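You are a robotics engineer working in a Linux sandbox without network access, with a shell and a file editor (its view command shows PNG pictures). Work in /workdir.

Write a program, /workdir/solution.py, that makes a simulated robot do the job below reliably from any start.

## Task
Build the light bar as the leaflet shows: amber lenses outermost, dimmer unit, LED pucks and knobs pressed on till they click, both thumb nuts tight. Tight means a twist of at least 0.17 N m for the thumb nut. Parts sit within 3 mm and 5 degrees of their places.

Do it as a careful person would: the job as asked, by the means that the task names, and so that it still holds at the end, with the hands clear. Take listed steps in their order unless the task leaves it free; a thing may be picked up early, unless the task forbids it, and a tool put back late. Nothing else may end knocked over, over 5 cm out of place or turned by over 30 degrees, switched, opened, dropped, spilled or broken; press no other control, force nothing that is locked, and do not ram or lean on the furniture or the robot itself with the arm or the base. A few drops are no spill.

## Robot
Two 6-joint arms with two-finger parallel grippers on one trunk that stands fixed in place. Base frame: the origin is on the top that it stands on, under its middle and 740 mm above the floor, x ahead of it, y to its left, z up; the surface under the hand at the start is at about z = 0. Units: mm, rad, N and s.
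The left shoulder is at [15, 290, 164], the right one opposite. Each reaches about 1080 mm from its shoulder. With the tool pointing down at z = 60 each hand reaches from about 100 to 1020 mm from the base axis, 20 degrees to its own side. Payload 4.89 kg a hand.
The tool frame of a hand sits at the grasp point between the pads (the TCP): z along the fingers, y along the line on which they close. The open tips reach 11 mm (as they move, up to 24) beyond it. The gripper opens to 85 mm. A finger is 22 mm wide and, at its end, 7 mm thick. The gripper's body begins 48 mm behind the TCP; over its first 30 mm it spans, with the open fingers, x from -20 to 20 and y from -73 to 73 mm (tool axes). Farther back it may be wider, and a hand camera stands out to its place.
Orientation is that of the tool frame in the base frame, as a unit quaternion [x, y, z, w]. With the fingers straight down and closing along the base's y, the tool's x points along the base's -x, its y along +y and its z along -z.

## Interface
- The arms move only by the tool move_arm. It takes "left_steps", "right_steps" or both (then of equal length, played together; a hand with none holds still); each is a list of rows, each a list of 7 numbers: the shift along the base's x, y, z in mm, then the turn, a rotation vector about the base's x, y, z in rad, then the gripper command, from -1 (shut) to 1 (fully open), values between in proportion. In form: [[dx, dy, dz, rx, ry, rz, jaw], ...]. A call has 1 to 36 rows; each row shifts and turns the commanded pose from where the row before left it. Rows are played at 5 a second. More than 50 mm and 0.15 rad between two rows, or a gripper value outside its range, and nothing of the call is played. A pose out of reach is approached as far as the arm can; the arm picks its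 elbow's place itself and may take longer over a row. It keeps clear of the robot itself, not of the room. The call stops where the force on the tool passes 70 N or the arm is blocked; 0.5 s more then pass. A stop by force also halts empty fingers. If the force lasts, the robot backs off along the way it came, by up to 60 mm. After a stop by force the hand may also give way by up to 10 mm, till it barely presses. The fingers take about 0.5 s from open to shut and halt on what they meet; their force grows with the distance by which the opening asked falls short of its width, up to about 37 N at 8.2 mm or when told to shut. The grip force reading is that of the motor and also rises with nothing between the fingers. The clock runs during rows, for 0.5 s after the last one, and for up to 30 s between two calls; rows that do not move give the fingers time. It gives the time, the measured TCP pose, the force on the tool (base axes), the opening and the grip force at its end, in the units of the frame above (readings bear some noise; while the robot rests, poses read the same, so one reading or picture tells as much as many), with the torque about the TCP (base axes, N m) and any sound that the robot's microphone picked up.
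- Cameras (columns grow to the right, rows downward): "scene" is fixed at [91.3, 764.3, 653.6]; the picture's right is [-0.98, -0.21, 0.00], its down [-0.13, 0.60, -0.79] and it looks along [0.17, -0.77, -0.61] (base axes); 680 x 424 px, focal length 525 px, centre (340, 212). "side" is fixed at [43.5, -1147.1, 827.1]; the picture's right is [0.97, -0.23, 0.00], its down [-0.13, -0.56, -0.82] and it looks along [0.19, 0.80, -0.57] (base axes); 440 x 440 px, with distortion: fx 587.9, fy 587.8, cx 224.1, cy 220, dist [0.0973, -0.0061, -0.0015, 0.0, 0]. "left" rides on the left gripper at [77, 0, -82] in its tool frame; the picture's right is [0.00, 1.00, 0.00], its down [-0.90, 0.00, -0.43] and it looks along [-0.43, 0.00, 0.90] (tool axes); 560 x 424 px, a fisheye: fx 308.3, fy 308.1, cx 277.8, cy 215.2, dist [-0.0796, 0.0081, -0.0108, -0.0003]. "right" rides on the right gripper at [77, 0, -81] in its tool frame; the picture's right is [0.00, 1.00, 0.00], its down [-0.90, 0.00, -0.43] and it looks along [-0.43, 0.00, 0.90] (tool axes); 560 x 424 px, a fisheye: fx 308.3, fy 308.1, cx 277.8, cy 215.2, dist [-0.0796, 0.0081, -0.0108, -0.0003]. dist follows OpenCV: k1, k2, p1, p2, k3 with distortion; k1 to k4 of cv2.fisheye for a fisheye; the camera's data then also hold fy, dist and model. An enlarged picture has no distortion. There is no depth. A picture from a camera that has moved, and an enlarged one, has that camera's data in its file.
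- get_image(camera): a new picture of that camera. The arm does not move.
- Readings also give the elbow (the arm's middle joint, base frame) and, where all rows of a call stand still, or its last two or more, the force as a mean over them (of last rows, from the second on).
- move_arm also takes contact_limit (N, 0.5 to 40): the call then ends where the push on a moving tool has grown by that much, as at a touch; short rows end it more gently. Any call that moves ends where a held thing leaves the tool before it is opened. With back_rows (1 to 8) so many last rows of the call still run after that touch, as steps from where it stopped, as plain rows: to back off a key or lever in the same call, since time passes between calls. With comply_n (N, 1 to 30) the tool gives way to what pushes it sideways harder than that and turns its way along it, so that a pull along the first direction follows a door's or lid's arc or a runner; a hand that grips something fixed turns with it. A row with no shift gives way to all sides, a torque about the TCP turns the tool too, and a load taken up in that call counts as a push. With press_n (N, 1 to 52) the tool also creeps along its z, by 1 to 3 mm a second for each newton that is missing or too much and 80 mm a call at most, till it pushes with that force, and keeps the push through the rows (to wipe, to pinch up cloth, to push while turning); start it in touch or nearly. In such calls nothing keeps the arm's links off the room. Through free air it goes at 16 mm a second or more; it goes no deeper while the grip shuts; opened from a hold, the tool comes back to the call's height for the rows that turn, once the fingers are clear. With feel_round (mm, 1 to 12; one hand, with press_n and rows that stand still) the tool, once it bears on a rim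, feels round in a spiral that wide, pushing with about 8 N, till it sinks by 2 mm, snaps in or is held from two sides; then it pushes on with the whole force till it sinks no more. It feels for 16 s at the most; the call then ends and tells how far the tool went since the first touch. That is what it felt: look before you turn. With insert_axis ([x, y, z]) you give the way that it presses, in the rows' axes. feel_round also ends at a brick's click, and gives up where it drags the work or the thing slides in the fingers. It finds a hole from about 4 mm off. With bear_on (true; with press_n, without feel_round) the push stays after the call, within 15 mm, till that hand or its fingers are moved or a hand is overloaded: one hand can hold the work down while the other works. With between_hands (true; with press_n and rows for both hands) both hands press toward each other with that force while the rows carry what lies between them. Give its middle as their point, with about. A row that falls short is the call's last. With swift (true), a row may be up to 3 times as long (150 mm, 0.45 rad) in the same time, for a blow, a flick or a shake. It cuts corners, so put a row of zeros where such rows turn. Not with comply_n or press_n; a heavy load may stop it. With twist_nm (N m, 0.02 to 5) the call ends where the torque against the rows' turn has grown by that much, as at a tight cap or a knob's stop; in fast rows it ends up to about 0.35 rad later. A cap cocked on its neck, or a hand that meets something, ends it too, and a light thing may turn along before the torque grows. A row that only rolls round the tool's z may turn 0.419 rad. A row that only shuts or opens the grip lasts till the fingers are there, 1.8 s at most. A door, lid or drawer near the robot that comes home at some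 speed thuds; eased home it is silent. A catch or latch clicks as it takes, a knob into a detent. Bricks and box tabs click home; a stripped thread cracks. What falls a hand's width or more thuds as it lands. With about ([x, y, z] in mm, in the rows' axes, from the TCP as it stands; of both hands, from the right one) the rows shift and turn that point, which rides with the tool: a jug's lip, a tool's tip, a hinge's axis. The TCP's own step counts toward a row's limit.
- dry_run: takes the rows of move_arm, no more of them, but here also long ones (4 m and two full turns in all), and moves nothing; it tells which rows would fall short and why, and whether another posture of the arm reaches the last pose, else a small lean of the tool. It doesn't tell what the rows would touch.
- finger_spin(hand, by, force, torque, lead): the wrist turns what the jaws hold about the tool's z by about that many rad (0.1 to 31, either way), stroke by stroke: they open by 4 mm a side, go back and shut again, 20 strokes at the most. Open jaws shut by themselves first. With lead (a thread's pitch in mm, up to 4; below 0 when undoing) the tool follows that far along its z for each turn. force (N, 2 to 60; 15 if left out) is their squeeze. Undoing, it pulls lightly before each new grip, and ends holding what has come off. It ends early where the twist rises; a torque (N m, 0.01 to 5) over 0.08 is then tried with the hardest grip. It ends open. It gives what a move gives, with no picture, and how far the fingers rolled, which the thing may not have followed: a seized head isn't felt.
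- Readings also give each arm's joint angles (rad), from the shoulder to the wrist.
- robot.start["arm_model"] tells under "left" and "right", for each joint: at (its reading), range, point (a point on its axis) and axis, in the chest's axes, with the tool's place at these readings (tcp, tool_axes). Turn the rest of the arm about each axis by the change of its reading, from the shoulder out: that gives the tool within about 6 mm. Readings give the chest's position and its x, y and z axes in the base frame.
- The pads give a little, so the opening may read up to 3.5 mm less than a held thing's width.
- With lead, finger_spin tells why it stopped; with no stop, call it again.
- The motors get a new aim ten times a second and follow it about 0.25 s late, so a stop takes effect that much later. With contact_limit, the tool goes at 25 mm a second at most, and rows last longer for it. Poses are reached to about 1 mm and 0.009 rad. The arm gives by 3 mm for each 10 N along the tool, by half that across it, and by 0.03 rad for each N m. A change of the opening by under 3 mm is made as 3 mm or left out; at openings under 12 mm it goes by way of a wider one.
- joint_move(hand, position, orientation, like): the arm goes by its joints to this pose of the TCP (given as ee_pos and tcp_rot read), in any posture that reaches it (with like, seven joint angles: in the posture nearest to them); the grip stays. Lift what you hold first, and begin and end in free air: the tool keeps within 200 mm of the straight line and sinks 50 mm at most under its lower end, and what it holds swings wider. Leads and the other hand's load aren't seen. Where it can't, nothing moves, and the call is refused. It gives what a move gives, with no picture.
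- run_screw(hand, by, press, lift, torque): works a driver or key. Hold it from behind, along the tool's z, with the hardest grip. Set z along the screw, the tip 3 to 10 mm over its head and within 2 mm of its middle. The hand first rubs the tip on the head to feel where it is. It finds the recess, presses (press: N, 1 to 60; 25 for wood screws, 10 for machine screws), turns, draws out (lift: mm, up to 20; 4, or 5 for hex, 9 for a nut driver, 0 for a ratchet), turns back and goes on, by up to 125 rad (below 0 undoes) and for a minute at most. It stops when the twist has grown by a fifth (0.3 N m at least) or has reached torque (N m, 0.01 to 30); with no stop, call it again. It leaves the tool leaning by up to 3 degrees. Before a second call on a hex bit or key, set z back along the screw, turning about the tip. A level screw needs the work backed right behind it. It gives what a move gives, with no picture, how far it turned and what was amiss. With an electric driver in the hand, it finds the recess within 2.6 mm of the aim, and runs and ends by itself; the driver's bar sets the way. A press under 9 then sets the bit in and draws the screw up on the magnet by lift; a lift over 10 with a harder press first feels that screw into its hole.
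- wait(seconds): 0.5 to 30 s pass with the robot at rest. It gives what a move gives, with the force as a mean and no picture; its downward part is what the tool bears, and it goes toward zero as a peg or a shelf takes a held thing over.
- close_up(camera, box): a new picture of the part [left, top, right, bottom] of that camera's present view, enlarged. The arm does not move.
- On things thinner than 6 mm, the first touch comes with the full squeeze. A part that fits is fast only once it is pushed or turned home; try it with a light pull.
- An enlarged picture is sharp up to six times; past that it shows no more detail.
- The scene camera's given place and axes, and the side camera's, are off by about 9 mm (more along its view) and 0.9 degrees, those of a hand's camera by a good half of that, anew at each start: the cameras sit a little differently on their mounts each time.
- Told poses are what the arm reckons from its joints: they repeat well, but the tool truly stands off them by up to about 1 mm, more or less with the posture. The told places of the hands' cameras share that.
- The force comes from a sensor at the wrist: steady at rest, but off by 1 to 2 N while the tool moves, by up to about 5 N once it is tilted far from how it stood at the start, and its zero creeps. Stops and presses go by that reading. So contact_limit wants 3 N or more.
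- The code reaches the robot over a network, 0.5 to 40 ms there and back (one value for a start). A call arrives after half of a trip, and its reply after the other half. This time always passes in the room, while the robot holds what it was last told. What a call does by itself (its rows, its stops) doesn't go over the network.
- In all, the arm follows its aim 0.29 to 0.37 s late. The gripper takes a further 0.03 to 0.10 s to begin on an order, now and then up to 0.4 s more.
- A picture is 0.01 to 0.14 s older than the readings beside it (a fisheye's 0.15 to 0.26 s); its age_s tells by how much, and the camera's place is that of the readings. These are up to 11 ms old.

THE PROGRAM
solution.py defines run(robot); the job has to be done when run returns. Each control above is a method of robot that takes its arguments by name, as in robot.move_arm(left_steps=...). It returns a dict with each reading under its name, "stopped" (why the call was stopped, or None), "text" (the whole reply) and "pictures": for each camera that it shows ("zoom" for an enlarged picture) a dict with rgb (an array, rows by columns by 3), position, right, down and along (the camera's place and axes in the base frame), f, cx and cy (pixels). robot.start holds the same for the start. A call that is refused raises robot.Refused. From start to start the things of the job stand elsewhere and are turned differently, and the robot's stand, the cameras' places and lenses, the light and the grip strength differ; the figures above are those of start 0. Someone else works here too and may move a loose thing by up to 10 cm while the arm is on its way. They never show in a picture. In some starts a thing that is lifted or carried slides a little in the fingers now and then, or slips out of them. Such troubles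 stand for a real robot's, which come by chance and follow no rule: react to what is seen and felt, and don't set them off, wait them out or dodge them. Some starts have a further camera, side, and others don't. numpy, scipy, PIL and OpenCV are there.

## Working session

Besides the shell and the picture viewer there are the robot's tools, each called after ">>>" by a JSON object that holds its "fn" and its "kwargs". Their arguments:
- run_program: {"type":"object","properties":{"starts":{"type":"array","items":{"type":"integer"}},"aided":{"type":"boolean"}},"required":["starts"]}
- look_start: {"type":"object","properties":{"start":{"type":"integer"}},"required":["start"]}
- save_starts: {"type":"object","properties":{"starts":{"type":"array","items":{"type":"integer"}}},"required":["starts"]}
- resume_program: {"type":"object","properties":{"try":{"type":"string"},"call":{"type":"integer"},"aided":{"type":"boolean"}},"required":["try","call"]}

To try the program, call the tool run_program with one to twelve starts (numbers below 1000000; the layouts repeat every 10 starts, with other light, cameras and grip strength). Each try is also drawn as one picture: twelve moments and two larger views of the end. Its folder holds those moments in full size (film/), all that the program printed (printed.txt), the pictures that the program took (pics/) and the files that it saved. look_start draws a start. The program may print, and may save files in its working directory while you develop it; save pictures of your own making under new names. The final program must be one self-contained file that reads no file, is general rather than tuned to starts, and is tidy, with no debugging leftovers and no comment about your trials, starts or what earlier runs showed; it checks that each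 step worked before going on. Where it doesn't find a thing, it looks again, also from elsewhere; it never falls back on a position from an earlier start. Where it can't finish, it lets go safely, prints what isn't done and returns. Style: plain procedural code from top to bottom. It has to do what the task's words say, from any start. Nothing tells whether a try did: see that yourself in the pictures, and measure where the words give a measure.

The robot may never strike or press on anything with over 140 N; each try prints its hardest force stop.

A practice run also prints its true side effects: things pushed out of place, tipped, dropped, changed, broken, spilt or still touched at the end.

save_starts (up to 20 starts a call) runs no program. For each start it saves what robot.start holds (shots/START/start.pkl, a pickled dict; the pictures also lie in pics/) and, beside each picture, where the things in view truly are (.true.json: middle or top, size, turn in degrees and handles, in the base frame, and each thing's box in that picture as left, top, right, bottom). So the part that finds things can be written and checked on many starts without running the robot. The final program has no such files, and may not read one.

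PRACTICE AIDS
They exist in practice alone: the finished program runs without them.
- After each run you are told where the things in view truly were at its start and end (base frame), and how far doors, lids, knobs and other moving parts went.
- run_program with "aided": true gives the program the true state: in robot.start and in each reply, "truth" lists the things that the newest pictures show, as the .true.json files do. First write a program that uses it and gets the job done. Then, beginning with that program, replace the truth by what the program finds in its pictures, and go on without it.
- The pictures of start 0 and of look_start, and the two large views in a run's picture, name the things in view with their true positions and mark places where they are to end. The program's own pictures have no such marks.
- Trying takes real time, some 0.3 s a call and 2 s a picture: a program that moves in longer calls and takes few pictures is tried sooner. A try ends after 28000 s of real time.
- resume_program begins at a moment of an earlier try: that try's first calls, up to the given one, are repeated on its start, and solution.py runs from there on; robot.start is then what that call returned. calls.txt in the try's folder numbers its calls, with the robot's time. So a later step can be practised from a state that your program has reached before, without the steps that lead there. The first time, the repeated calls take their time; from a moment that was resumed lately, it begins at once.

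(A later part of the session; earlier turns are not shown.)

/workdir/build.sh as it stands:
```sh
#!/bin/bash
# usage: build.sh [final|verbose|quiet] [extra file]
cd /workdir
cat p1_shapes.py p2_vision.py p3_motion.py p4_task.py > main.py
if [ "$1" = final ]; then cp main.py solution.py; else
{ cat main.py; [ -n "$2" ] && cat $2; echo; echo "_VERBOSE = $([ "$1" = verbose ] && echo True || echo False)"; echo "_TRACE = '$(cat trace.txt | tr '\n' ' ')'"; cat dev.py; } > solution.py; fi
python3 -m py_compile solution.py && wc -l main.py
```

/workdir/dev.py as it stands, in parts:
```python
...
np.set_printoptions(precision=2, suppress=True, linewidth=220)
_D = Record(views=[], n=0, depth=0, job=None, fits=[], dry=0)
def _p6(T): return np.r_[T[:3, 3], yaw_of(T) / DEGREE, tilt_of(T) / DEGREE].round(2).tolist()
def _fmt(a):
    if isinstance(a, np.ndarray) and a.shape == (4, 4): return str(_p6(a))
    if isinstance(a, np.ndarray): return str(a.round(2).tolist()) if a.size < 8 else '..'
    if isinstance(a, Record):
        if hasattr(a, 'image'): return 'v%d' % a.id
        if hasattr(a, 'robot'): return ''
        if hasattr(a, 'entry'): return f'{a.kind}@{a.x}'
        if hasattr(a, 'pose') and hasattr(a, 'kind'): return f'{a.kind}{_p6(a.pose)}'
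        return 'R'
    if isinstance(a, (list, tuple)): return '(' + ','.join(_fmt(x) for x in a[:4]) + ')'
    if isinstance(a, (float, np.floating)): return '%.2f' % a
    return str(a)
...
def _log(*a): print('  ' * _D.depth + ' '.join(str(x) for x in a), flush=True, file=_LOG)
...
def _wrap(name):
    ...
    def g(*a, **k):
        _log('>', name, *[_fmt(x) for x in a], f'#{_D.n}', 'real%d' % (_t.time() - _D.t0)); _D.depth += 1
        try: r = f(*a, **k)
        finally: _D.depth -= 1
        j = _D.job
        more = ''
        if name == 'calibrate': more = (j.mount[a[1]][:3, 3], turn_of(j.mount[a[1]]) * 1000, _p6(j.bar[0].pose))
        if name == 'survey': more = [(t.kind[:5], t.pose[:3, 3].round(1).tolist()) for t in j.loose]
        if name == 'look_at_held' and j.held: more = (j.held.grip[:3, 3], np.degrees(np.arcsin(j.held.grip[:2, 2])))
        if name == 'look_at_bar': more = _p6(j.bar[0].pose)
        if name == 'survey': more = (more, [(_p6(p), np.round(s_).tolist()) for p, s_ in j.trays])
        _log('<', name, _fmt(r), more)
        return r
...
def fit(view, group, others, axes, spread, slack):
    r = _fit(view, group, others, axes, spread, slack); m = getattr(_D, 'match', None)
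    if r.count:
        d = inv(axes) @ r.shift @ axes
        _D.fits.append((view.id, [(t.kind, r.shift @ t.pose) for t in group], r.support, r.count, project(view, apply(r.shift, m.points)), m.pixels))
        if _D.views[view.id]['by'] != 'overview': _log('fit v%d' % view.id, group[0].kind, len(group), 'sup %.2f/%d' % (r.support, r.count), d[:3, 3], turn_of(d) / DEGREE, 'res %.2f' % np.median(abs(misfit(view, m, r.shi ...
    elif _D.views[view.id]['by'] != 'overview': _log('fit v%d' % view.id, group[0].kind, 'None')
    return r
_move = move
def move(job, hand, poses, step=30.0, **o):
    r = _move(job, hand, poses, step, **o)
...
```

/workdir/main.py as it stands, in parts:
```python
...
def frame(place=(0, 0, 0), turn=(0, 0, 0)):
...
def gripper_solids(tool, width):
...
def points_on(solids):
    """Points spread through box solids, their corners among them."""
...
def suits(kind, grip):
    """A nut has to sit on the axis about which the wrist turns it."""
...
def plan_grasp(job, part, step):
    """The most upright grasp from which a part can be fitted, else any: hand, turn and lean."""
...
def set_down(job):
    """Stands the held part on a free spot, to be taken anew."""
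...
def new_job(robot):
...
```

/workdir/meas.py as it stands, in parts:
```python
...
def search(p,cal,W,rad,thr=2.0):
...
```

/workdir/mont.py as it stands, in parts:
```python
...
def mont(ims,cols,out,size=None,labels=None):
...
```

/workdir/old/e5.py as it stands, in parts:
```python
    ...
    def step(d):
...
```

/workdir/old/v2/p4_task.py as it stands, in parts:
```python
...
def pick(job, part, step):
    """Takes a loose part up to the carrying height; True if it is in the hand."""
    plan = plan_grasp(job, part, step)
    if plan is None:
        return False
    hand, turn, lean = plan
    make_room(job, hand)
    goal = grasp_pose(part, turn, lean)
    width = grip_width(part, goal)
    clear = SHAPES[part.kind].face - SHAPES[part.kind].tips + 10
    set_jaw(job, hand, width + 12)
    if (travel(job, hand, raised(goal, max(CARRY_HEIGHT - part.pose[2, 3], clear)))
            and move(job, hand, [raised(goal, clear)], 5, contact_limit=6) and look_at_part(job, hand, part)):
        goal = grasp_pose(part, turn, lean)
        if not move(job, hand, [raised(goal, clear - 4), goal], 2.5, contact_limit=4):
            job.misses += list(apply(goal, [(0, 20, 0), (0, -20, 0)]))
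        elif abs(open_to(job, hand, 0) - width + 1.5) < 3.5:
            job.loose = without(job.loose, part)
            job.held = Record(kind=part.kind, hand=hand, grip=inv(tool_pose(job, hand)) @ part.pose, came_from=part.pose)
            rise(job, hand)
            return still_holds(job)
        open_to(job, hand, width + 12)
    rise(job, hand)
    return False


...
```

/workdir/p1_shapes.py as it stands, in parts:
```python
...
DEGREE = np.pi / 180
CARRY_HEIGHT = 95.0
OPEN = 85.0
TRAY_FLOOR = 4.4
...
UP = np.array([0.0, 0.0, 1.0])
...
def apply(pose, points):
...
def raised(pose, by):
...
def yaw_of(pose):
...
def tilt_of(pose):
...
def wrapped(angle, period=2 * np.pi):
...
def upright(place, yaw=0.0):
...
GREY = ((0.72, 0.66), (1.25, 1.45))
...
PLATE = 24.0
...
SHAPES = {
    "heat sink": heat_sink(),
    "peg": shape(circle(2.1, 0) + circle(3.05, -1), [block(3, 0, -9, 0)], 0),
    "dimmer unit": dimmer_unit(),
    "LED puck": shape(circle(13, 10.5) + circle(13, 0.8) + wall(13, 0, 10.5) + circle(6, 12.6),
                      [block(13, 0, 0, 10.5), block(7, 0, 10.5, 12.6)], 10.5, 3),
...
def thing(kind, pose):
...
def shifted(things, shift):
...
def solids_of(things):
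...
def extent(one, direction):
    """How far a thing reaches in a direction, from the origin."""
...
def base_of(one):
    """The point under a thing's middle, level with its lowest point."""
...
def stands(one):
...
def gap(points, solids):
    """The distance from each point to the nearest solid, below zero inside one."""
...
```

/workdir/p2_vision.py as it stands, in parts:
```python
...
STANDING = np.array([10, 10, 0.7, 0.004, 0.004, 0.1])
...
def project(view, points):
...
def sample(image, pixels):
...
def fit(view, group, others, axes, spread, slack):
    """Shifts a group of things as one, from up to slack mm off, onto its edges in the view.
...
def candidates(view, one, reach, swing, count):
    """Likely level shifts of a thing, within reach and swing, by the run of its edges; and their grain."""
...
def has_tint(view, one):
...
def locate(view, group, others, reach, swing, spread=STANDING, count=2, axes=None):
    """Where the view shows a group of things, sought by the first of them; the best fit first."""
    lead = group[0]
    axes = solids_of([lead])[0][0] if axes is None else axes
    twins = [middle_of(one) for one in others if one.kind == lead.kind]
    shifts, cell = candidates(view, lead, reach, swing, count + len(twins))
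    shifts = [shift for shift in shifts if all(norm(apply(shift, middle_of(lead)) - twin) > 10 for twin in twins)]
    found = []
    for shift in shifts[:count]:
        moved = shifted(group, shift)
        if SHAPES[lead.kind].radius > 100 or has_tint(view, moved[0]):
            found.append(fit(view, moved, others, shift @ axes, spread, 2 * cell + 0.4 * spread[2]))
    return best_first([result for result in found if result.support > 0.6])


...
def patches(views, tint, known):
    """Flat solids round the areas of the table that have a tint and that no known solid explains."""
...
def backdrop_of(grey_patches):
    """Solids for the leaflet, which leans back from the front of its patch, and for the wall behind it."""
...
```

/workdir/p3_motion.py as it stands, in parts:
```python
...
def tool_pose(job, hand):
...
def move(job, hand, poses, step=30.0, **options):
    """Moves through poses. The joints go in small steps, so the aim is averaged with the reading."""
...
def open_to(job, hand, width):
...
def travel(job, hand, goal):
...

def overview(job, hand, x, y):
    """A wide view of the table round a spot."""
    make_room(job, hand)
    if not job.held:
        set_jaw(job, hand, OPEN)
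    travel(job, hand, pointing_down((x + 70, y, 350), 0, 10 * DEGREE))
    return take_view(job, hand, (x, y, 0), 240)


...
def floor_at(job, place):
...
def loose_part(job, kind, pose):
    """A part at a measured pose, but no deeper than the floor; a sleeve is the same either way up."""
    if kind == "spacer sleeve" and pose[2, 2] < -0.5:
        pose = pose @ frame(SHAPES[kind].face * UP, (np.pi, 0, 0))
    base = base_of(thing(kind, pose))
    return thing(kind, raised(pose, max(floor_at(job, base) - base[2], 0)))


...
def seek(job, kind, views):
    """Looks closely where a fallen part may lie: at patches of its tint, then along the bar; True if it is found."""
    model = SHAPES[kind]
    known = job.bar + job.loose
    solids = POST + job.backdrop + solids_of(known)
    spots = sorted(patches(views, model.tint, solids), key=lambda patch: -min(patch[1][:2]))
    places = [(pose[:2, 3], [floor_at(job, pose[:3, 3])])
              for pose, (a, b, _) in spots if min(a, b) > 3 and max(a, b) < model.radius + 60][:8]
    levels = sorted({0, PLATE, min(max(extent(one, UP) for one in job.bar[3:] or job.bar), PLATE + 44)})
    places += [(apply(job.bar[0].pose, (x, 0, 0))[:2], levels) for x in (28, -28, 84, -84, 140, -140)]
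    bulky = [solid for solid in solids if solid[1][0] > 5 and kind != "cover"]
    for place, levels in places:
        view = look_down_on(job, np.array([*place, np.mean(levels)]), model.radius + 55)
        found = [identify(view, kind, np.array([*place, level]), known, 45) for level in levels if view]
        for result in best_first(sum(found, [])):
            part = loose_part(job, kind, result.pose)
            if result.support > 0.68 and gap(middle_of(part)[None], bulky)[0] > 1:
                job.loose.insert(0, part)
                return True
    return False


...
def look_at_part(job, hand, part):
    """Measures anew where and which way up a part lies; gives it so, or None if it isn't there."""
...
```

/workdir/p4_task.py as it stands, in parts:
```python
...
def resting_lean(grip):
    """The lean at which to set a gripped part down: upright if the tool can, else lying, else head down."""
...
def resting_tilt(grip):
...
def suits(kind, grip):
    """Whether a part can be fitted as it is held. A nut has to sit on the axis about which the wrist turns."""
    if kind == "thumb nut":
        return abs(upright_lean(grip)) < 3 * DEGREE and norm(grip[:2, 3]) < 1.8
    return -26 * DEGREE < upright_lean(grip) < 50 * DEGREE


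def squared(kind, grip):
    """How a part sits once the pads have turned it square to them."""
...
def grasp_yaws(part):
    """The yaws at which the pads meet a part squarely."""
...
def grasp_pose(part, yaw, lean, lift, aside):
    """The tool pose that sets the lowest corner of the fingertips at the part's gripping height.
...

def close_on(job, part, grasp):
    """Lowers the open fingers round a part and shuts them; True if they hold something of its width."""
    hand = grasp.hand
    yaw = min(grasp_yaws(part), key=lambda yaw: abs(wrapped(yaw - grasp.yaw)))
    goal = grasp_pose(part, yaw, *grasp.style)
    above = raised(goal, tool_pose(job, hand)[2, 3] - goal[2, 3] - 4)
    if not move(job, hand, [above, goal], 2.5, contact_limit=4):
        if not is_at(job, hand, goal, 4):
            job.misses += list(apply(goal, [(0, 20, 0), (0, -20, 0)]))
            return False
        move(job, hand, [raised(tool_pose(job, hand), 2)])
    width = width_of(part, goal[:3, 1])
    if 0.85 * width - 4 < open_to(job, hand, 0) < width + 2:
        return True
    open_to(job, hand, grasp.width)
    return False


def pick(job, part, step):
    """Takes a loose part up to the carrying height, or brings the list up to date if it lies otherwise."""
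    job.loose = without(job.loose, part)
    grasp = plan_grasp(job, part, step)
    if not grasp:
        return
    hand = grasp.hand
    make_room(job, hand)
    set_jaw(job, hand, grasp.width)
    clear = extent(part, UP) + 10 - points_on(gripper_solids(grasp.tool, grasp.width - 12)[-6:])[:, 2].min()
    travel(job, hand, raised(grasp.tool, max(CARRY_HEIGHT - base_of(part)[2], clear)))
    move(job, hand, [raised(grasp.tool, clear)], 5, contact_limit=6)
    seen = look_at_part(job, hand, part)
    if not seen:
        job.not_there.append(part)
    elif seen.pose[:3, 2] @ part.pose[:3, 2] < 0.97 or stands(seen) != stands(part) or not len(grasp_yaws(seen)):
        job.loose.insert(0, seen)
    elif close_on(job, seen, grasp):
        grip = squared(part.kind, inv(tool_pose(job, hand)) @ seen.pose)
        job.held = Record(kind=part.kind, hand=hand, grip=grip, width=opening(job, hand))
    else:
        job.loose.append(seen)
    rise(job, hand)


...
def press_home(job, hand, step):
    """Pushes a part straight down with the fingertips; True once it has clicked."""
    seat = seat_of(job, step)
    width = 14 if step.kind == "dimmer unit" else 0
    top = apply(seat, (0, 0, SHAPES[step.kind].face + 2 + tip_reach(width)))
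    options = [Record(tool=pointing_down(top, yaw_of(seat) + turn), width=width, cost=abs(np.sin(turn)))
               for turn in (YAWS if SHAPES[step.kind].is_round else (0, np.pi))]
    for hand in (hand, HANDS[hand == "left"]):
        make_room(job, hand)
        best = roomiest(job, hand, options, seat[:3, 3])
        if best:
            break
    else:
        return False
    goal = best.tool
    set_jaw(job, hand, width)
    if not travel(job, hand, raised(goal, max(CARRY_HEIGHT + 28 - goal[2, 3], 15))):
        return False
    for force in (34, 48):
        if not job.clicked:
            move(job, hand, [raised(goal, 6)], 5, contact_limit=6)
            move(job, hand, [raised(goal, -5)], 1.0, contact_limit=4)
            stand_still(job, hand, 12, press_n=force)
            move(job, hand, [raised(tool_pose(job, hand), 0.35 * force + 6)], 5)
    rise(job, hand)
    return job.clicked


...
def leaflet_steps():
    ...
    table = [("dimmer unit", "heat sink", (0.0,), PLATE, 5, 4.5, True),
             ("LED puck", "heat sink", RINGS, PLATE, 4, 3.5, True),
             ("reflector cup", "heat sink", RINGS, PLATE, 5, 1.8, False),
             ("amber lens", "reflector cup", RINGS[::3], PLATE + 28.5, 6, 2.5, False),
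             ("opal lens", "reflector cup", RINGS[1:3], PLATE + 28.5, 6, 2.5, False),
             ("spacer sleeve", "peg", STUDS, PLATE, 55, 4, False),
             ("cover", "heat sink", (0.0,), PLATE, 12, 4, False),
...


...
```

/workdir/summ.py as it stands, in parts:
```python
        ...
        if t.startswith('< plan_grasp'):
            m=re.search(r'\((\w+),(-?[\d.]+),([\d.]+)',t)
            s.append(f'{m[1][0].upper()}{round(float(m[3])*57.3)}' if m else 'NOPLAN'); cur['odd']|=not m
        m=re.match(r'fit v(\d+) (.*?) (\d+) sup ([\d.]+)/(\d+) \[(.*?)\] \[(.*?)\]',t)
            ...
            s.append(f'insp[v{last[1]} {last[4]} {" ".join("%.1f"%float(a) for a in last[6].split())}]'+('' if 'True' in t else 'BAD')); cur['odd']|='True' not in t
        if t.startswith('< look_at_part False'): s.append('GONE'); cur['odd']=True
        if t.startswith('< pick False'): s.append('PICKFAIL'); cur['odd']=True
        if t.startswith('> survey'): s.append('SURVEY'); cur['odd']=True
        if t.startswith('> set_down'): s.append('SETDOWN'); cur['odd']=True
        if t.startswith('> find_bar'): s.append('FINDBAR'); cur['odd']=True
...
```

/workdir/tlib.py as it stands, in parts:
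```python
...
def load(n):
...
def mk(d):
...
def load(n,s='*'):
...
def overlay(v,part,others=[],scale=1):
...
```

```bash
cd /workdir && python3 - <<'E'
def sub(path, old, new, count=1):
    s=open(path).read()
    assert old in s, (path, old[:60])
    open(path,'w').write(s.replace(old,new,count))
sub('p3_motion.py','''    levels = sorted({0, PLATE, min(max(extent(one, UP) for one in job.bar[3:] or job.bar), PLATE + 44)})
    places += [(apply(job.bar[0].pose, (x, 0, 0))[:2], levels) for x in (28, -28, 84, -84, 140, -140)]
''','''    places += [(apply(job.bar[0].pose, (x, 0, 0))[:2], [0, PLATE, PLATE + 40]) for x in (28, -28, 84, -84, 140, -140)]
''')
sub('p3_motion.py','''    """A part at a measured pose, but no deeper than the floor; a sleeve is the same either way up."""''',
'''    """A part at a measured pose, set on the floor if it is about there. A sleeve is the same either way up."""''')
sub('p3_motion.py','''    return thing(kind, raised(pose, max(floor_at(job, base) - base[2], 0)))
''','''    height = base[2] - floor_at(job, base)
    return thing(kind, raised(pose, -height if height < 3.5 else 0))
''')
sub('p4_task.py','''def close_on(job, part, grasp):
    """Lowers the open fingers round a part and shuts them; True if they hold something of its width."""
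    hand = grasp.hand
    yaw = min(grasp_yaws(part), key=lambda yaw: abs(wrapped(yaw - grasp.yaw)))
    goal = grasp_pose(part, yaw, *grasp.style)
''','''def close_on(job, hand, part, goal):
    """Lowers the open fingers round a part and shuts them; True if they hold something of its width."""
''')
sub('p4_task.py','''    open_to(job, hand, grasp.width)
''','''    open_to(job, hand, width + 12)
''')
sub('p4_task.py','''    travel(job, hand, raised(grasp.tool, max(CARRY_HEIGHT - base_of(part)[2], clear)))
    move(job, hand, [raised(grasp.tool, clear)], 5, contact_limit=6)
    seen = look_at_part(job, hand, part)
    if not seen:
        job.not_there.append(part)
    elif seen.pose[:3, 2] @ part.pose[:3, 2] < 0.97 or stands(seen) != stands(part) or not len(grasp_yaws(seen)):
        job.loose.insert(0, seen)
    elif close_on(job, seen, grasp):
''','''    if not travel(job, hand, raised(grasp.tool, max(CARRY_HEIGHT - base_of(part)[2], clear))):
        return
    move(job, hand, [raised(grasp.tool, clear)], 5, contact_limit=6)
    seen = look_at_part(job, hand, part)
    yaws = [yaw for yaw in grasp_yaws(seen or part) if abs(wrapped(yaw - grasp.yaw)) < 0.2]
    if not seen:
        job.not_there.append(part)
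    elif not yaws or seen.pose[:3, 2] @ part.pose[:3, 2] < 0.97:
        job.loose.insert(0, seen)
    elif close_on(job, hand, seen, grasp_pose(seen, yaws[0], *grasp.style)):
''')

# ---- harness
s=open('dev.py').read()
s=s.replace("""        if hasattr(a, 'pose') and hasattr(a, 'kind')""","""        if hasattr(a, 'style'): return f'({a.hand},{a.yaw:.2f},{a.style[0]:.2f},{a.style[1]},{a.style[2]},rank{a.rank:.1f})'
        if hasattr(a, 'pose') and hasattr(a, 'kind')""")
s=s.replace("""    if r.count:
        d = inv""","""    r.n = round(r.score / (2 * r.support - 1)) if abs(r.support - .5) > 1e-6 else 1
    if r.n and m is not None: r.marks = (view.id, [(t.kind, r.shift @ t.pose) for t in group], r.support, r.n, project(view, apply(r.shift, m.points)), m.pixels)
    if _D.quiet: return r
    if r.n:
        d = inv""")
s=s.replace("        _D.fits.append((view.id, [(t.kind, r.shift @ t.pose) for t in group], r.support, r.count, project(view, apply(r.shift, m.points)), m.pixels))\n","        _D.fits.append(r.marks)\n")
s=s.replace("(r.support, r.count), d","(r.support, r.n), d").replace("fits=[], dry=0","fits=[], dry=0, quiet=False")
s=s.replace("_move = move\n","""_identify = identify
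def identify(view, kind, *a):
    _D.quiet = True; r = _identify(view, kind, *a); _D.quiet = False
    top = r[:1] + [y for y in r if y.pose[:3, 2] @ r[0].pose[:3, 2] < 0.95][:1]
    _log('ident v%d' % view.id, kind, ' '.join(f'[{x.support:.2f}/{x.score} t{tilt_of(x.pose) / DEGREE:.0f} {base_of(thing(kind, x.pose)).round(1)}]' for x in top))
    if r and _D.views[view.id]['by'] != 'look_at_part' or r and tilt_of(r[0].pose) > 0.2: _D.fits.append(r[0].marks)
    return r
_move = move
""")
s=s.replace("        if name == 'look_at_bar'","        if name == 'seek' and r: more = _fmt(j.loose[0])\n        if name == 'set_down' and j.loose: more = _fmt(j.loose[0])\n        if name == 'pick': more = 'HELD' if j.held else 'NOTHELD'\n        if name == 'look_at_bar'")
s=s.replace("[(_p6(p), np.round(s_).tolist()) for p, s_ in j.trays])","[(_p6(p), np.round(s_).tolist()) for p, s_ in j.trays + j.backdrop])")
open('dev.py','w').write(s)
open('trace.txt','w').write('install pick plan_grasp hover_by_seat lower_onto_seat look_at_held look_at_bar look_at_part press_home tighten inspect calibrate survey seek find_bar set_down\n')

s=open('summ.py').read()
s=s.replace(r"m=re.search(r'\((\w+),(-?[\d.]+),([\d.]+)',t)",r"m=re.search(r'\((\w+),(-?[\d.]+),(-?[\d.]+),(\d+),(-?\d+)',t)")
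s=s.replace("{round(float(m[3])*57.3)}' if m","{round(float(m[3])*57.3)}'+(f'/{m[4]},{m[5]}' if m[4]+m[5]!='00' else '') if m")
s=s.replace("if t.startswith('< look_at_part False')","""if t.startswith('< look_at_part') and 'None' not in t:
            tl=float(re.search(r'([-\\d.]+)\\]',t)[1])
            if tl>3: s.append(f'seen(t{tl:.0f})'); cur['odd']=True
        if t.startswith('DROP'): s.append(t); cur['odd']=True
        if t.startswith('< seek'): s.append('SEEK'+re.sub(r'\\.\\d+','',t[6:])); cur['odd']=True
        if t.startswith('< look_at_part None')""")
s=s.replace("if t.startswith('< pick False')","if t.startswith('< pick') and 'NOTHELD' in t")
s=s.replace("if t.startswith('> set_down'): s.append('SETDOWN')","if t.startswith('< set_down'): s.append('SETDOWN'+re.sub(r'\\.\\d+','',t[t.find('['):] if '[' in t else ''))")
open('summ.py','w').write(s)
E
cat > x3.py <<'E'

# forced slips for practice: the fingers open for a moment somewhere on a carry
import random as _random
_X = Record(rng=None, todo=None, rows=None, held=None)
_play3 = play
def play(job, hand, rows, **o):
    if _X.rng is None:
        _X.rng = _random.Random(int(abs(job.robot.start["left_ee_pos"][0] * 10)) + int(job.robot.start["pictures"]["left"]["rgb"].sum()))
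        _X.todo = {"LED puck", "reflector cup", "amber lens", "opal lens", "spacer sleeve", "thumb nut", "knob"}
        _X.todo |= {k for k in ("dimmer unit", "cover") if _X.rng.random() < 0.4}
        _X.skip = {"LED puck": _X.rng.randrange(4), "reflector cup": _X.rng.randrange(4)}
    h = job.held
    if h and h is not _X.held:
        _X.held = h; _X.rows = None
        if h.kind in _X.todo:
            _X.skip[h.kind] = _X.skip.get(h.kind, _X.rng.randrange(2) if h.kind not in ("dimmer unit", "cover") else 0) - 1
            if _X.skip[h.kind] < 0: _X.todo.discard(h.kind); _X.rows = _X.rng.randrange(4, 42)
    if h and _X.rows is not None and hand == h.hand:
        if _X.rows < len(rows):
            k = _X.rows; _X.rows = None
            wide = 2 * (h.width + 7) / OPEN - 1
            rows = rows[:k] + [r[:6] + [wide] for r in rows[k:k + 2]] + [[0.0] * 6 + [wide]] * 3 + [[0.0] * 6 + [-1.0]] * 3
            _play3(job, hand, rows, **o)
            _log("DROP" + str(tool_pose(job, hand)[:3, 3].round().astype(int).tolist()).replace(" ", ""))
            return False
        _X.rows -= len(rows)
    return _play3(job, hand, rows, **o)
E
cat > t15.py <<'E'
# the wide survey with the new models, on saved views
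from tlib import *
import sys
KINDS={'dimmer unit':1,'LED puck':4,'reflector cup':4,'amber lens':2,'opal lens':2,'spacer sleeve':2,'cover':1,'thumb nut':2,'knob':2}
for st in sys.argv[1].split(','):
    V,F=load(16,st)
    ids=[i for i,d in enumerate(V) if d['by']=='overview' and i>10][:4]
    views=[mk(V[i]) for i in ids]; bar=views[0].bar; old=mk(V[ids[-1]+1]).loose
    t0=time.time(); found=[]
    for view,y in zip(views,(400,130,-400,-130)):
        for kind in KINDS:
            guess=thing(kind,upright((300,y,0 if kind=='cover' else TRAY_FLOOR),np.pi/2))
            found+=[(r.score,kind,r.pose,r.support) for r in locate(view,[guess],bar,240,np.pi/2,count=10 if SHAPES[kind].is_round else 2)]
    loose=[];extra=[]
    for sc,kind,pose,sup in sorted(found,key=lambda e:-e[0]):
        if gap(raised(pose,5)[None,:3,3],solids_of(bar+loose))[0]>5:
            if sum(p.kind==kind for p in loose)<KINDS[kind]: loose.append(thing(kind,pose)); loose[-1].s=(sc,round(sup,2))
            else: extra.append((kind,pose[:2,3].round().tolist(),int(sc)))
    bad=[(p.kind,p.pose[:2,3].round().tolist(),p.s) for p in loose if not any(o.kind==p.kind and norm(o.pose[:2,3]-p.pose[:2,3])<2 for o in old)]
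    bd=backdrop_of(patches(views,GREY,solids_of(bar+loose)))
    print(st,len(loose),len(old),'bad',bad,'extra',extra,'minsup',[min([p.s[1] for p in loose if p.kind==k] or [0]).__float__() for k in KINDS],'%.0fs'%(time.time()-t0),[(p[:3,3].round().tolist(),round(yaw_of(p)/DEGREE),round(s[1])) for p,s in bd])
E
(python3 t15.py 3,4,6,7,8 > /tmp/a & python3 t15.py 9,10,11,12,15 > /tmp/b; wait; cat /tmp/a /tmp/b)
```

```text
3 20 19 bad [('thumb nut', [362.0, -353.0], (np.int64(63), np.float64(0.86))), ('knob', [351.0, -463.0], (np.int64(34), np.float64(0.73)))] extra [('spacer sleeve', [526.0, -183.0], 45)] minsup [0.85, 0.93, 0.94, 0.89, 0.87, 0.98, 0.98, 0.86, 0.73] 32s [([673.0, -105.0, 74.0], -1, 218), ([789.0, 0.0, 165.0], 0, 900)]
4 20 20 bad [] extra [('spacer sleeve', [531.0, -53.0], 27)] minsup [0.88, 0.85, 0.84, 0.83, 0.93, 0.95, 1.0, 0.91, 0.71] 34s [([628.0, 124.0, 74.0], 0, 225), ([744.0, 0.0, 165.0], 0, 900)]
6 19 19 bad [] extra [('reflector cup', [333.0, -410.0], 80), ('spacer sleeve', [528.0, -287.0], 35), ('spacer sleeve', [524.0, -196.0], 33)] minsup [0.82, 0.9, 0.9, 0.93, 1.0, 1.0, 1.0, 0.93, 0.65] 35s [([658.0, -112.0, 74.0], 0, 216), ([774.0, 0.0, 165.0], 0, 900)]
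7 20 20 bad [] extra [('spacer sleeve', [534.0, -37.0], 46), ('spacer sleeve', [536.0, -128.0], 34)] minsup [0.88, 0.94, 0.84, 0.85, 0.85, 0.95, 1.0, 0.89, 0.73] 35s [([680.0, 28.0, 74.0], 1, 225), ([796.0, 0.0, 165.0], 0, 900)]
8 20 20 bad [] extra [('spacer sleeve', [527.0, -162.0], 29)] minsup [0.89, 0.91, 0.9, 0.86, 1.0, 0.99, 0.99, 0.92, 0.64] 34s [([660.0, -63.0, 74.0], 0, 225), ([776.0, 0.0, 165.0], 0, 900)]
9 20 20 bad [] extra [('spacer sleeve', [485.0, 55.0], 38)] minsup [0.87, 0.93, 0.77, 0.79, 0.9, 0.99, 1.0, 0.89, 0.85] 33s [([635.0, 114.0, 74.0], -3, 225), ([752.0, 0.0, 165.0], 0, 900)]
10 20 19 bad [('knob', [349.0, -457.0], (np.int64(44), np.float64(0.8)))] extra [('spacer sleeve', [507.0, -99.0], 43)] minsup [0.9, 0.88, 0.94, 0.81, 0.92, 1.0, 1.0, 0.91, 0.78] 35s [([670.0, 74.0, 74.0], -5, 225), ([787.0, 0.0, 165.0], 0, 900)]
11 20 21 bad [] extra [('spacer sleeve', [495.0, -93.0], 42)] minsup [0.92, 1.0, 0.89, 0.83, 0.82, 0.99, 1.0, 0.82, 0.84] 34s [([626.0, 3.0, 74.0], 0, 225), ([742.0, 0.0, 165.0], 0, 900)]
12 20 20 bad [] extra [('spacer sleeve', [533.0, -156.0], 43), ('spacer sleeve', [533.0, -247.0], 23)] minsup [0.85, 0.93, 0.93, 1.0, 1.0, 1.0, 0.99, 0.86, 0.69] 32s [([680.0, -80.0, 74.0], 0, 222), ([796.0, 0.0, 165.0], 0, 900)]
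15 20 21 bad [] extra [('spacer sleeve', [537.0, -56.0], 37), ('spacer sleeve', [535.0, -147.0], 29)] minsup [0.85, 0.89, 0.87, 0.8, 0.93, 1.0, 0.98, 0.93, 0.84] 34s [([684.0, 6.0, 74.0], 0, 225), ([800.0, 0.0, 165.0], 0, 900)]
```

```bash
cd /workdir && cat > t16.py <<'E'
from tlib import *
V,F=load(16,'6')
ids=[i for i,d in enumerate(V) if d['by']=='overview' and i>10][:4]
views=[mk(V[i]) for i in ids]; bar=views[0].bar; old=mk(V[ids[-1]+1]).loose
print([(o.kind[:6],o.pose[:2,3].round().tolist()) for o in old])
ims=[]
v=views[0]
sh,cell=candidates(v,thing('LED puck',upright((300,400,TRAY_FLOOR))),240,0,10)
for s in sh:
    p=shifted([thing('LED puck',upright((300,400,TRAY_FLOOR)))],s)[0]
    r=fit(v,[p],bar,p.pose,STANDING,2*cell); c=sample(v.image,project(v,apply(p.pose,[(9,0,10),(-9,0,10),(0,9,10),(0,-9,10),(0,0,12)]))[None])[0]
    print(p.pose[:2,3].round(),has_tint(v,p),round(r.support,2),c.round().tolist() if r.support>.6 else '')
ims.append(cv2.imdecode(v.png,1)); ims.append(cv2.imdecode(views[2].png,1))
for st in '3','8':
  V,F=load(16,st)
  for by in 'look_at_part','look_at_held':
    f=[f for f in F if f[1][0][0]=='knob' and V[f[0]]['by']==by][0]; v=mk(V[f[0]])
    r=fit(v,[thing(*f[1][0])],[],f[1][0][1],STANDING,1); ims.append(overlay(v,thing('knob',r.pose)))
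mont(ims,3,'v/a.png',560)
E
python3 t16.py
```

```text
[('cover', [391.0, -77.0]), ('dimmer', [165.0, 296.0]), ('reflec', [315.0, 159.0]), ('reflec', [241.0, 300.0]), ('reflec', [313.0, 303.0]), ('reflec', [312.0, 231.0]), ('LED pu', [164.0, 218.0]), ('LED pu', [237.0, 153.0]), ('LED pu', [237.0, 221.0]), ('amber ', [326.0, -335.0]), ('opal l', [258.0, -416.0]), ('thumb ', [396.0, -324.0]), ('amber ', [253.0, -344.0]), ('thumb ', [401.0, -379.0]), ('opal l', [332.0, -410.0]), ('spacer', [325.0, -485.0]), ('spacer', [265.0, -491.0]), ('knob', [413.0, -483.0]), ('knob', [408.0, -433.0])]
[237. 220.] True 0.9 [[160.0, 160.0, 152.0], [163.0, 162.0, 157.0], [160.0, 159.0, 153.0], [171.0, 173.0, 165.0], [170.0, 150.0, 60.0]]
[164. 218.] True 0.69 [[132.0, 131.0, 128.0], [155.0, 156.0, 145.0], [136.0, 137.0, 132.0], [155.0, 152.0, 148.0], [199.0, 189.0, 160.0]]
[317. 306.] True 0.48 
[317. 215.] True 0.47 
[245. 302.] True 0.38 
[158. 219.] True 0.37 
[312. 307.] True 0.48 
[169. 217.] True 0.33 
[169. 160.] True 0.47 
[242. 221.] True 0.4 Traceback (most recent call last):
  File "/workdir/t16.py", line 17, in <module>
    f=[f for f in F if f[1][0][0]=='knob' and V[f[0]]['by']==by][0]; v=mk(V[f[0]])
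      ~~~~~~~~~~~~~~~~~~~~~~~~~~~~~~~~~~~~~~~~~~~~~~~~~~~~~~~~~~^^^
IndexError: list index out of range
```

View /workdir/v/a.png

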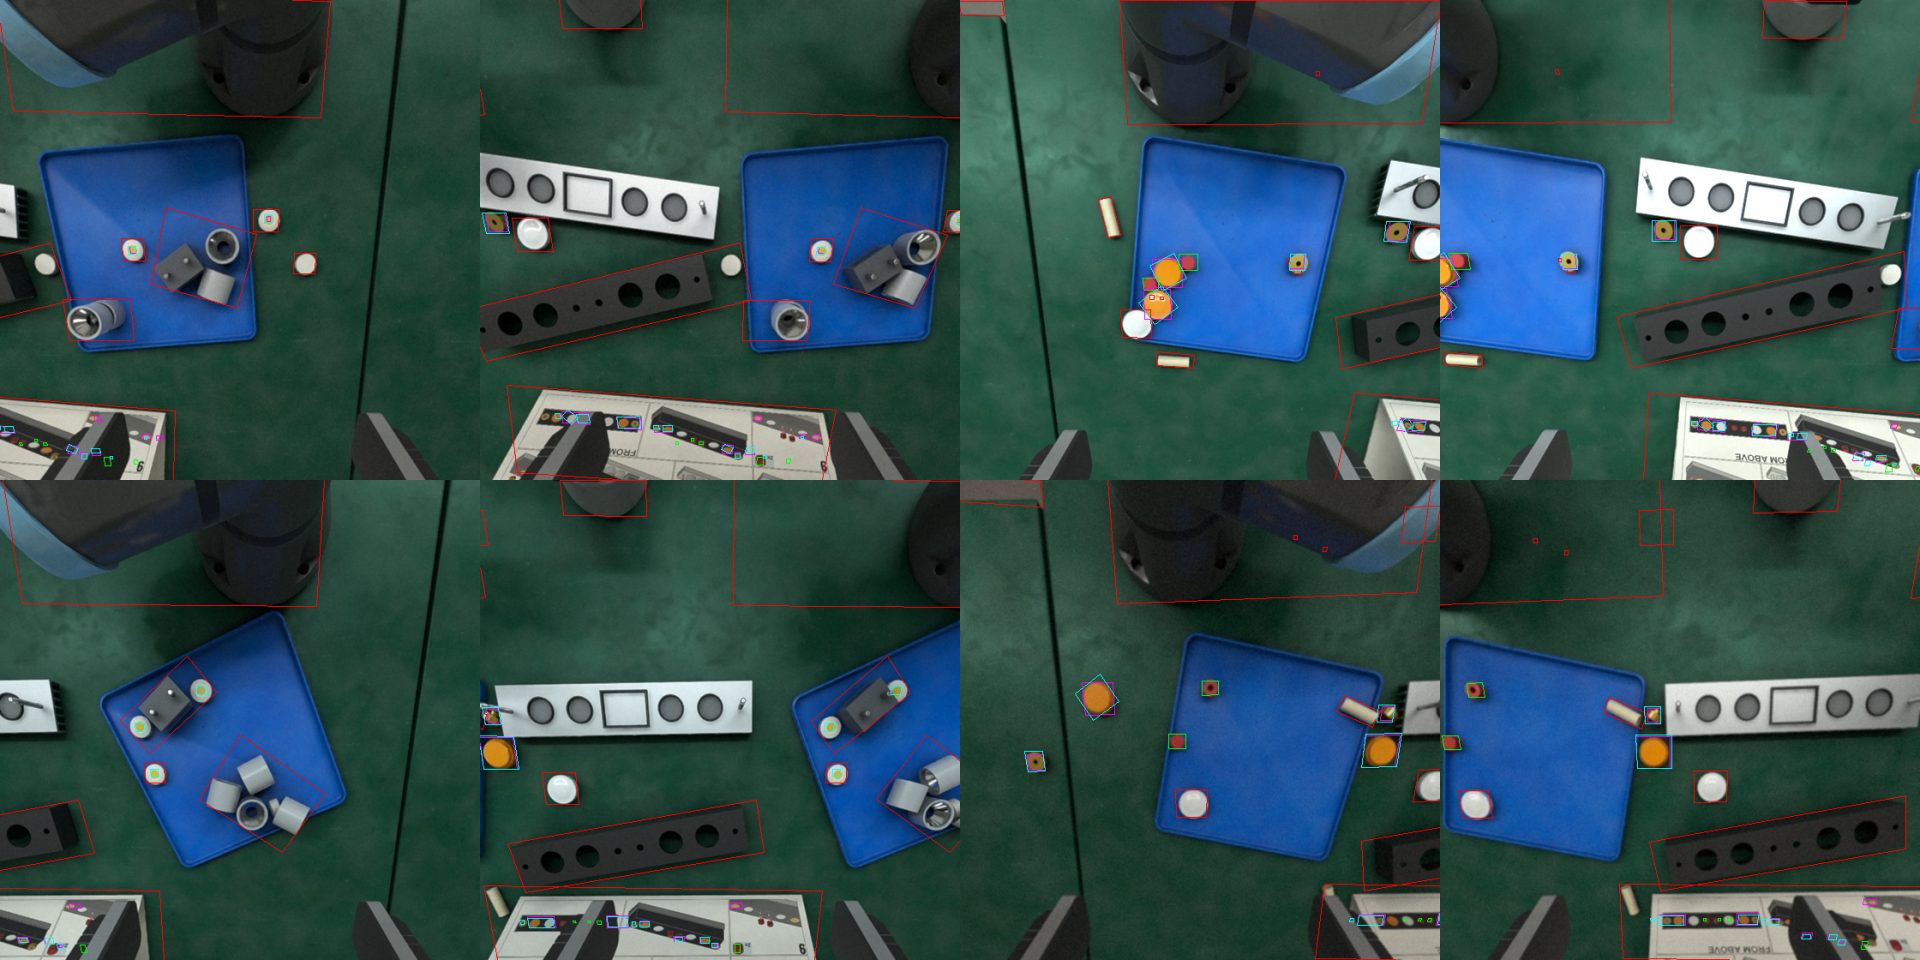

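```bash
cd /workdir && sed -i "s/for st in '3','8'/for st in '3','4'/; s/^v=views\[0\]/v=views[1]/; s/(300,400,TRAY_FLOOR)/(300,130,TRAY_FLOOR)/g; s/mont(ims,3,'v\/a.png',560)/mont(ims,3,'v\/a.png',480)/" t16.py && python3 t16.py | tail -10
```

```text
[238. 221.] True 0.88 [[167.0, 167.0, 158.0], [181.0, 179.0, 170.0], [172.0, 170.0, 158.0], [186.0, 184.0, 177.0], [182.0, 155.0, 49.0]]
[237. 153.] True 0.94 [[174.0, 174.0, 166.0], [195.0, 193.0, 183.0], [176.0, 176.0, 168.0], [194.0, 191.0, 182.0], [192.0, 168.0, 68.0]]
[164. 218.] True 0.94 [[147.0, 149.0, 141.0], [153.0, 153.0, 145.0], [147.0, 147.0, 139.0], [164.0, 164.0, 157.0], [157.0, 134.0, 30.0]]
[168. 154.] True 0.59 
[230.  10.] True 0.0 
[235. -39.] True 0.0 
[311. 158.] True 0.53 
[320. 158.] True 0.5 
[229. -40.] True 0.0 
[173. 153.] True 0.36 
```

View /workdir/v/a.png

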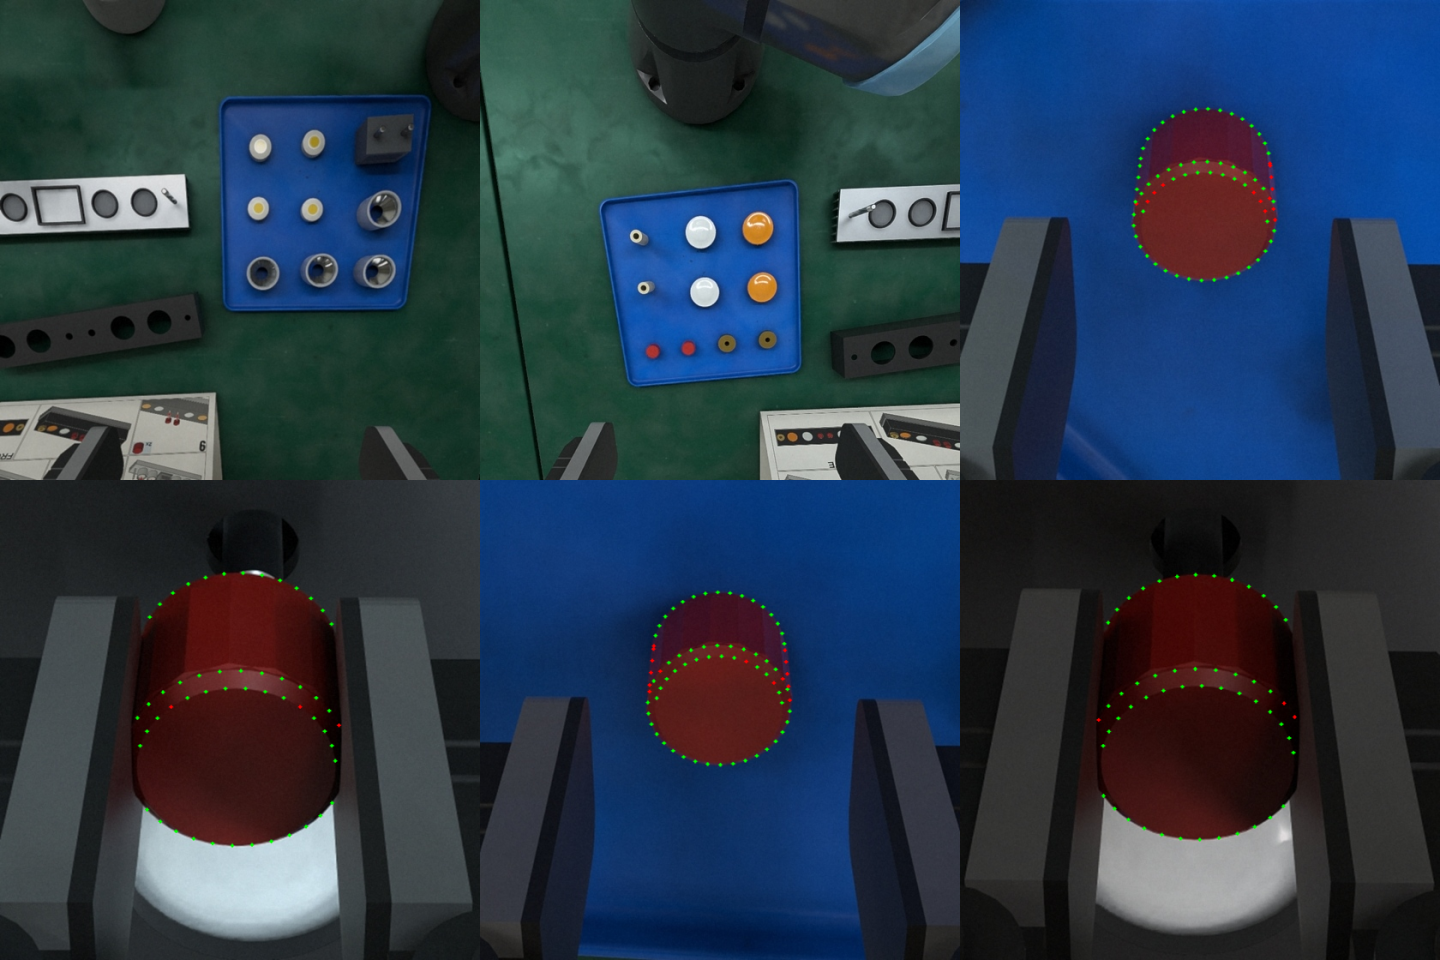

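```bash
cd /workdir && sed -i 's/spread, 2 \* cell + 0.4 \* spread\[2\]/spread, 3 * cell + 0.4 * spread[2]/' p2_vision.py && ./build.sh quiet x3.py && (python3 -m pyflakes main.py 2>&1 | head; cat > t17.py <<'E'
import time
exec(open('main.py').read())
import pickle,glob
np.set_printoptions(precision=1,suppress=True,linewidth=200)
start=pickle.load(open('shots/3/start.pkl','rb'))
class R:
    def __init__(s): s.start=start
    def dry_run(s,**k): return {'text':''}
job=new_job(R())
V,F=pickle.load(open('runs/016_start3/views.pkl','rb'))
job.bar=[thing(*t) for t in V[20]['bar']]; job.loose=[thing(*t) for t in V[20]['loose']]
make_room=lambda *a:None
rise=lambda *a:None
look_at_held=lambda *a:True
def travel(job,hand,goal): print('      set down at',goal[:3,3],'yaw %.0f'%(yaw_of(goal)/DEGREE),'lean %.0f'%(np.arctan2(goal[2,0],-goal[2,2])/DEGREE),'finger low %.1f'%(points_on(gripper_solids(raised(goal,-95),job.held.width))[:,2].min())); return False
for kind in 'LED puck','knob','thumb nut','opal lens','reflector cup','spacer sleeve','dimmer unit':
    for tilt in 21,90,180:
        g=thing(kind,upright((0,0,0),1.4)@frame(turn=(0,tilt*DEGREE,0))); p=shifted([g],frame(np.array([330,560,0])-base_of(g)))[0]
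        p=loose_part(job,kind,p.pose)
        t=time.time(); step=next(s for s in job.steps if s.kind==kind); step.on='heat sink'
        G=plan_grasp(job,p,step); grip=squared(kind,inv(G.tool)@p.pose)
        print(kind,tilt,G.hand,'yaw %.0f'%(G.yaw/DEGREE),'lean %.0f'%(G.style[0]/DEGREE),G.style[1:],'cost %.1f rank %.1f'%(G.cost,G.rank),'rest lean %.0f tilt %.0f'%(resting_lean(grip)/DEGREE,resting_tilt(grip)/DEGREE),suits(kind,grip),'%.1fs'%(time.time()-t))
        job.held=Record(kind=kind,hand=G.hand,grip=grip,width=G.width-12)
        if not suits(kind,grip): set_down(job)
        job.held=None
E
python3 t17.py)
```

```text
1357 main.py
python3.13: No module named pyflakes
LED puck 21 left yaw 80 lean 0 (0, 0) cost 0.0 rank 1.2 rest lean -21 tilt 0 True 0.1s
LED puck 90 left yaw 260 lean -30 (0, 0) cost 0.5 rank 2.5 rest lean 60 tilt 0 False 1.0s
      set down at [394.5 108.9 117.8] yaw 15 lean 60 finger low 1.5
LED puck 180 right yaw 90 lean 52 (0, 0) cost 7.2 rank 7.2 rest lean -38 tilt 90 False 5.0s
      set down at [440.4 456.1 121.9] yaw 150 lean -38 finger low 1.5
knob 21 left yaw 80 lean 0 (0, 0) cost 0.0 rank 1.2 rest lean -21 tilt 0 True 0.1s
knob 90 right yaw 80 lean 60 (0, 0) cost 1.8 rank 1.9 rest lean -30 tilt 0 False 0.7s
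      set down at [366.  108.8 122.7] yaw -15 lean -30 finger low 1.5
knob 180 right yaw 90 lean -30 (0, 0) cost 7.7 rank 7.7 rest lean 60 tilt 90 False 5.6s
      set down at [407.  475.4 118. ] yaw 150 lean 60 finger low 1.5
thumb nut 21 right yaw 80 lean 0 (0, 0) cost 0.0 rank 0.2 rest lean -21 tilt 0 False 0.7s
      set down at [378.6  99.8 117.8] yaw 75 lean -21 finger low -3.3
thumb nut 90 right yaw 80 lean 60 (0, 0) cost 2.0 rank 2.1 rest lean -30 tilt 0 False 1.0s
      set down at [369.  107.9 122.6] yaw -15 lean -30 finger low 1.5
thumb nut 180 right yaw 90 lean 60 (0, 0) cost 8.5 rank 8.5 rest lean -30 tilt 90 False 2.9s
      set down at [441.5 455.5 122.6] yaw 150 lean -30 finger low 1.5
opal lens 21 left yaw 80 lean 0 (0, 0) cost 0.3 rank 1.5 rest lean -21 tilt 0 True 0.1s
opal lens 90 right yaw 80 lean 52 (0, 0) cost 1.2 rank 1.4 rest lean -38 tilt 0 False 1.1s
      set down at [374.8 106.4 121.1] yaw -15 lean -38 finger low 1.5
opal lens 180 right yaw 90 lean -38 (0, 0) cost 7.4 rank 7.4 rest lean 52 tilt 90 False 5.3s
      set down at [408.8 474.4 122.1] yaw 150 lean 52 finger low 4.7
reflector cup 21 left yaw 80 lean 0 (0, 0) cost 0.0 rank 1.2 rest lean -21 tilt 0 True 0.1s
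reflector cup 90 right yaw 80 lean 52 (0, 0) cost 0.9 rank 1.1 rest lean -38 tilt 0 False 1.1s
      set down at [375.3 106.2 123. ] yaw -15 lean -38 finger low 3.7
reflector cup 180 right yaw 90 lean -30 (0, 0) cost 6.8 rank 6.8 rest lean 60 tilt 90 False 6.2s
      set down at [413.1 471.9 121.2] yaw 150 lean 60 finger low 5.6
spacer sleeve 21 left yaw 80 lean 0 (0, 0) cost 0.0 rank 1.2 rest lean -21 tilt 0 True 0.1s
spacer sleeve 90 right yaw 80 lean 52 (0, 0) cost 0.9 rank 1.1 rest lean -38 tilt 0 False 0.8s
      set down at [361.7 105.  128.7] yaw -0 lean -38 finger low 7.9
spacer sleeve 180 left yaw 15 lean 0 (0, 0) cost 0.0 rank 0.0 rest lean 0 tilt 0 True 0.4s
dimmer unit 21 left yaw 80 lean 0 (0, 0) cost 0.0 rank 1.2 rest lean -21 tilt 0 True 0.0s
dimmer unit 90 right yaw 80 lean 52 (0, 0) cost 0.9 rank 1.1 rest lean -38 tilt 0 False 0.8s
      set down at [375.1 106.3 125.2] yaw -15 lean -38 finger low 5.4
dimmer unit 180 right yaw 80 lean -30 (0, 0) cost 6.8 rank 7.0 rest lean 60 tilt 90 False 1.4s
      set down at [412.7 472.1 126.5] yaw 150 lean 60 finger low 10.6
```

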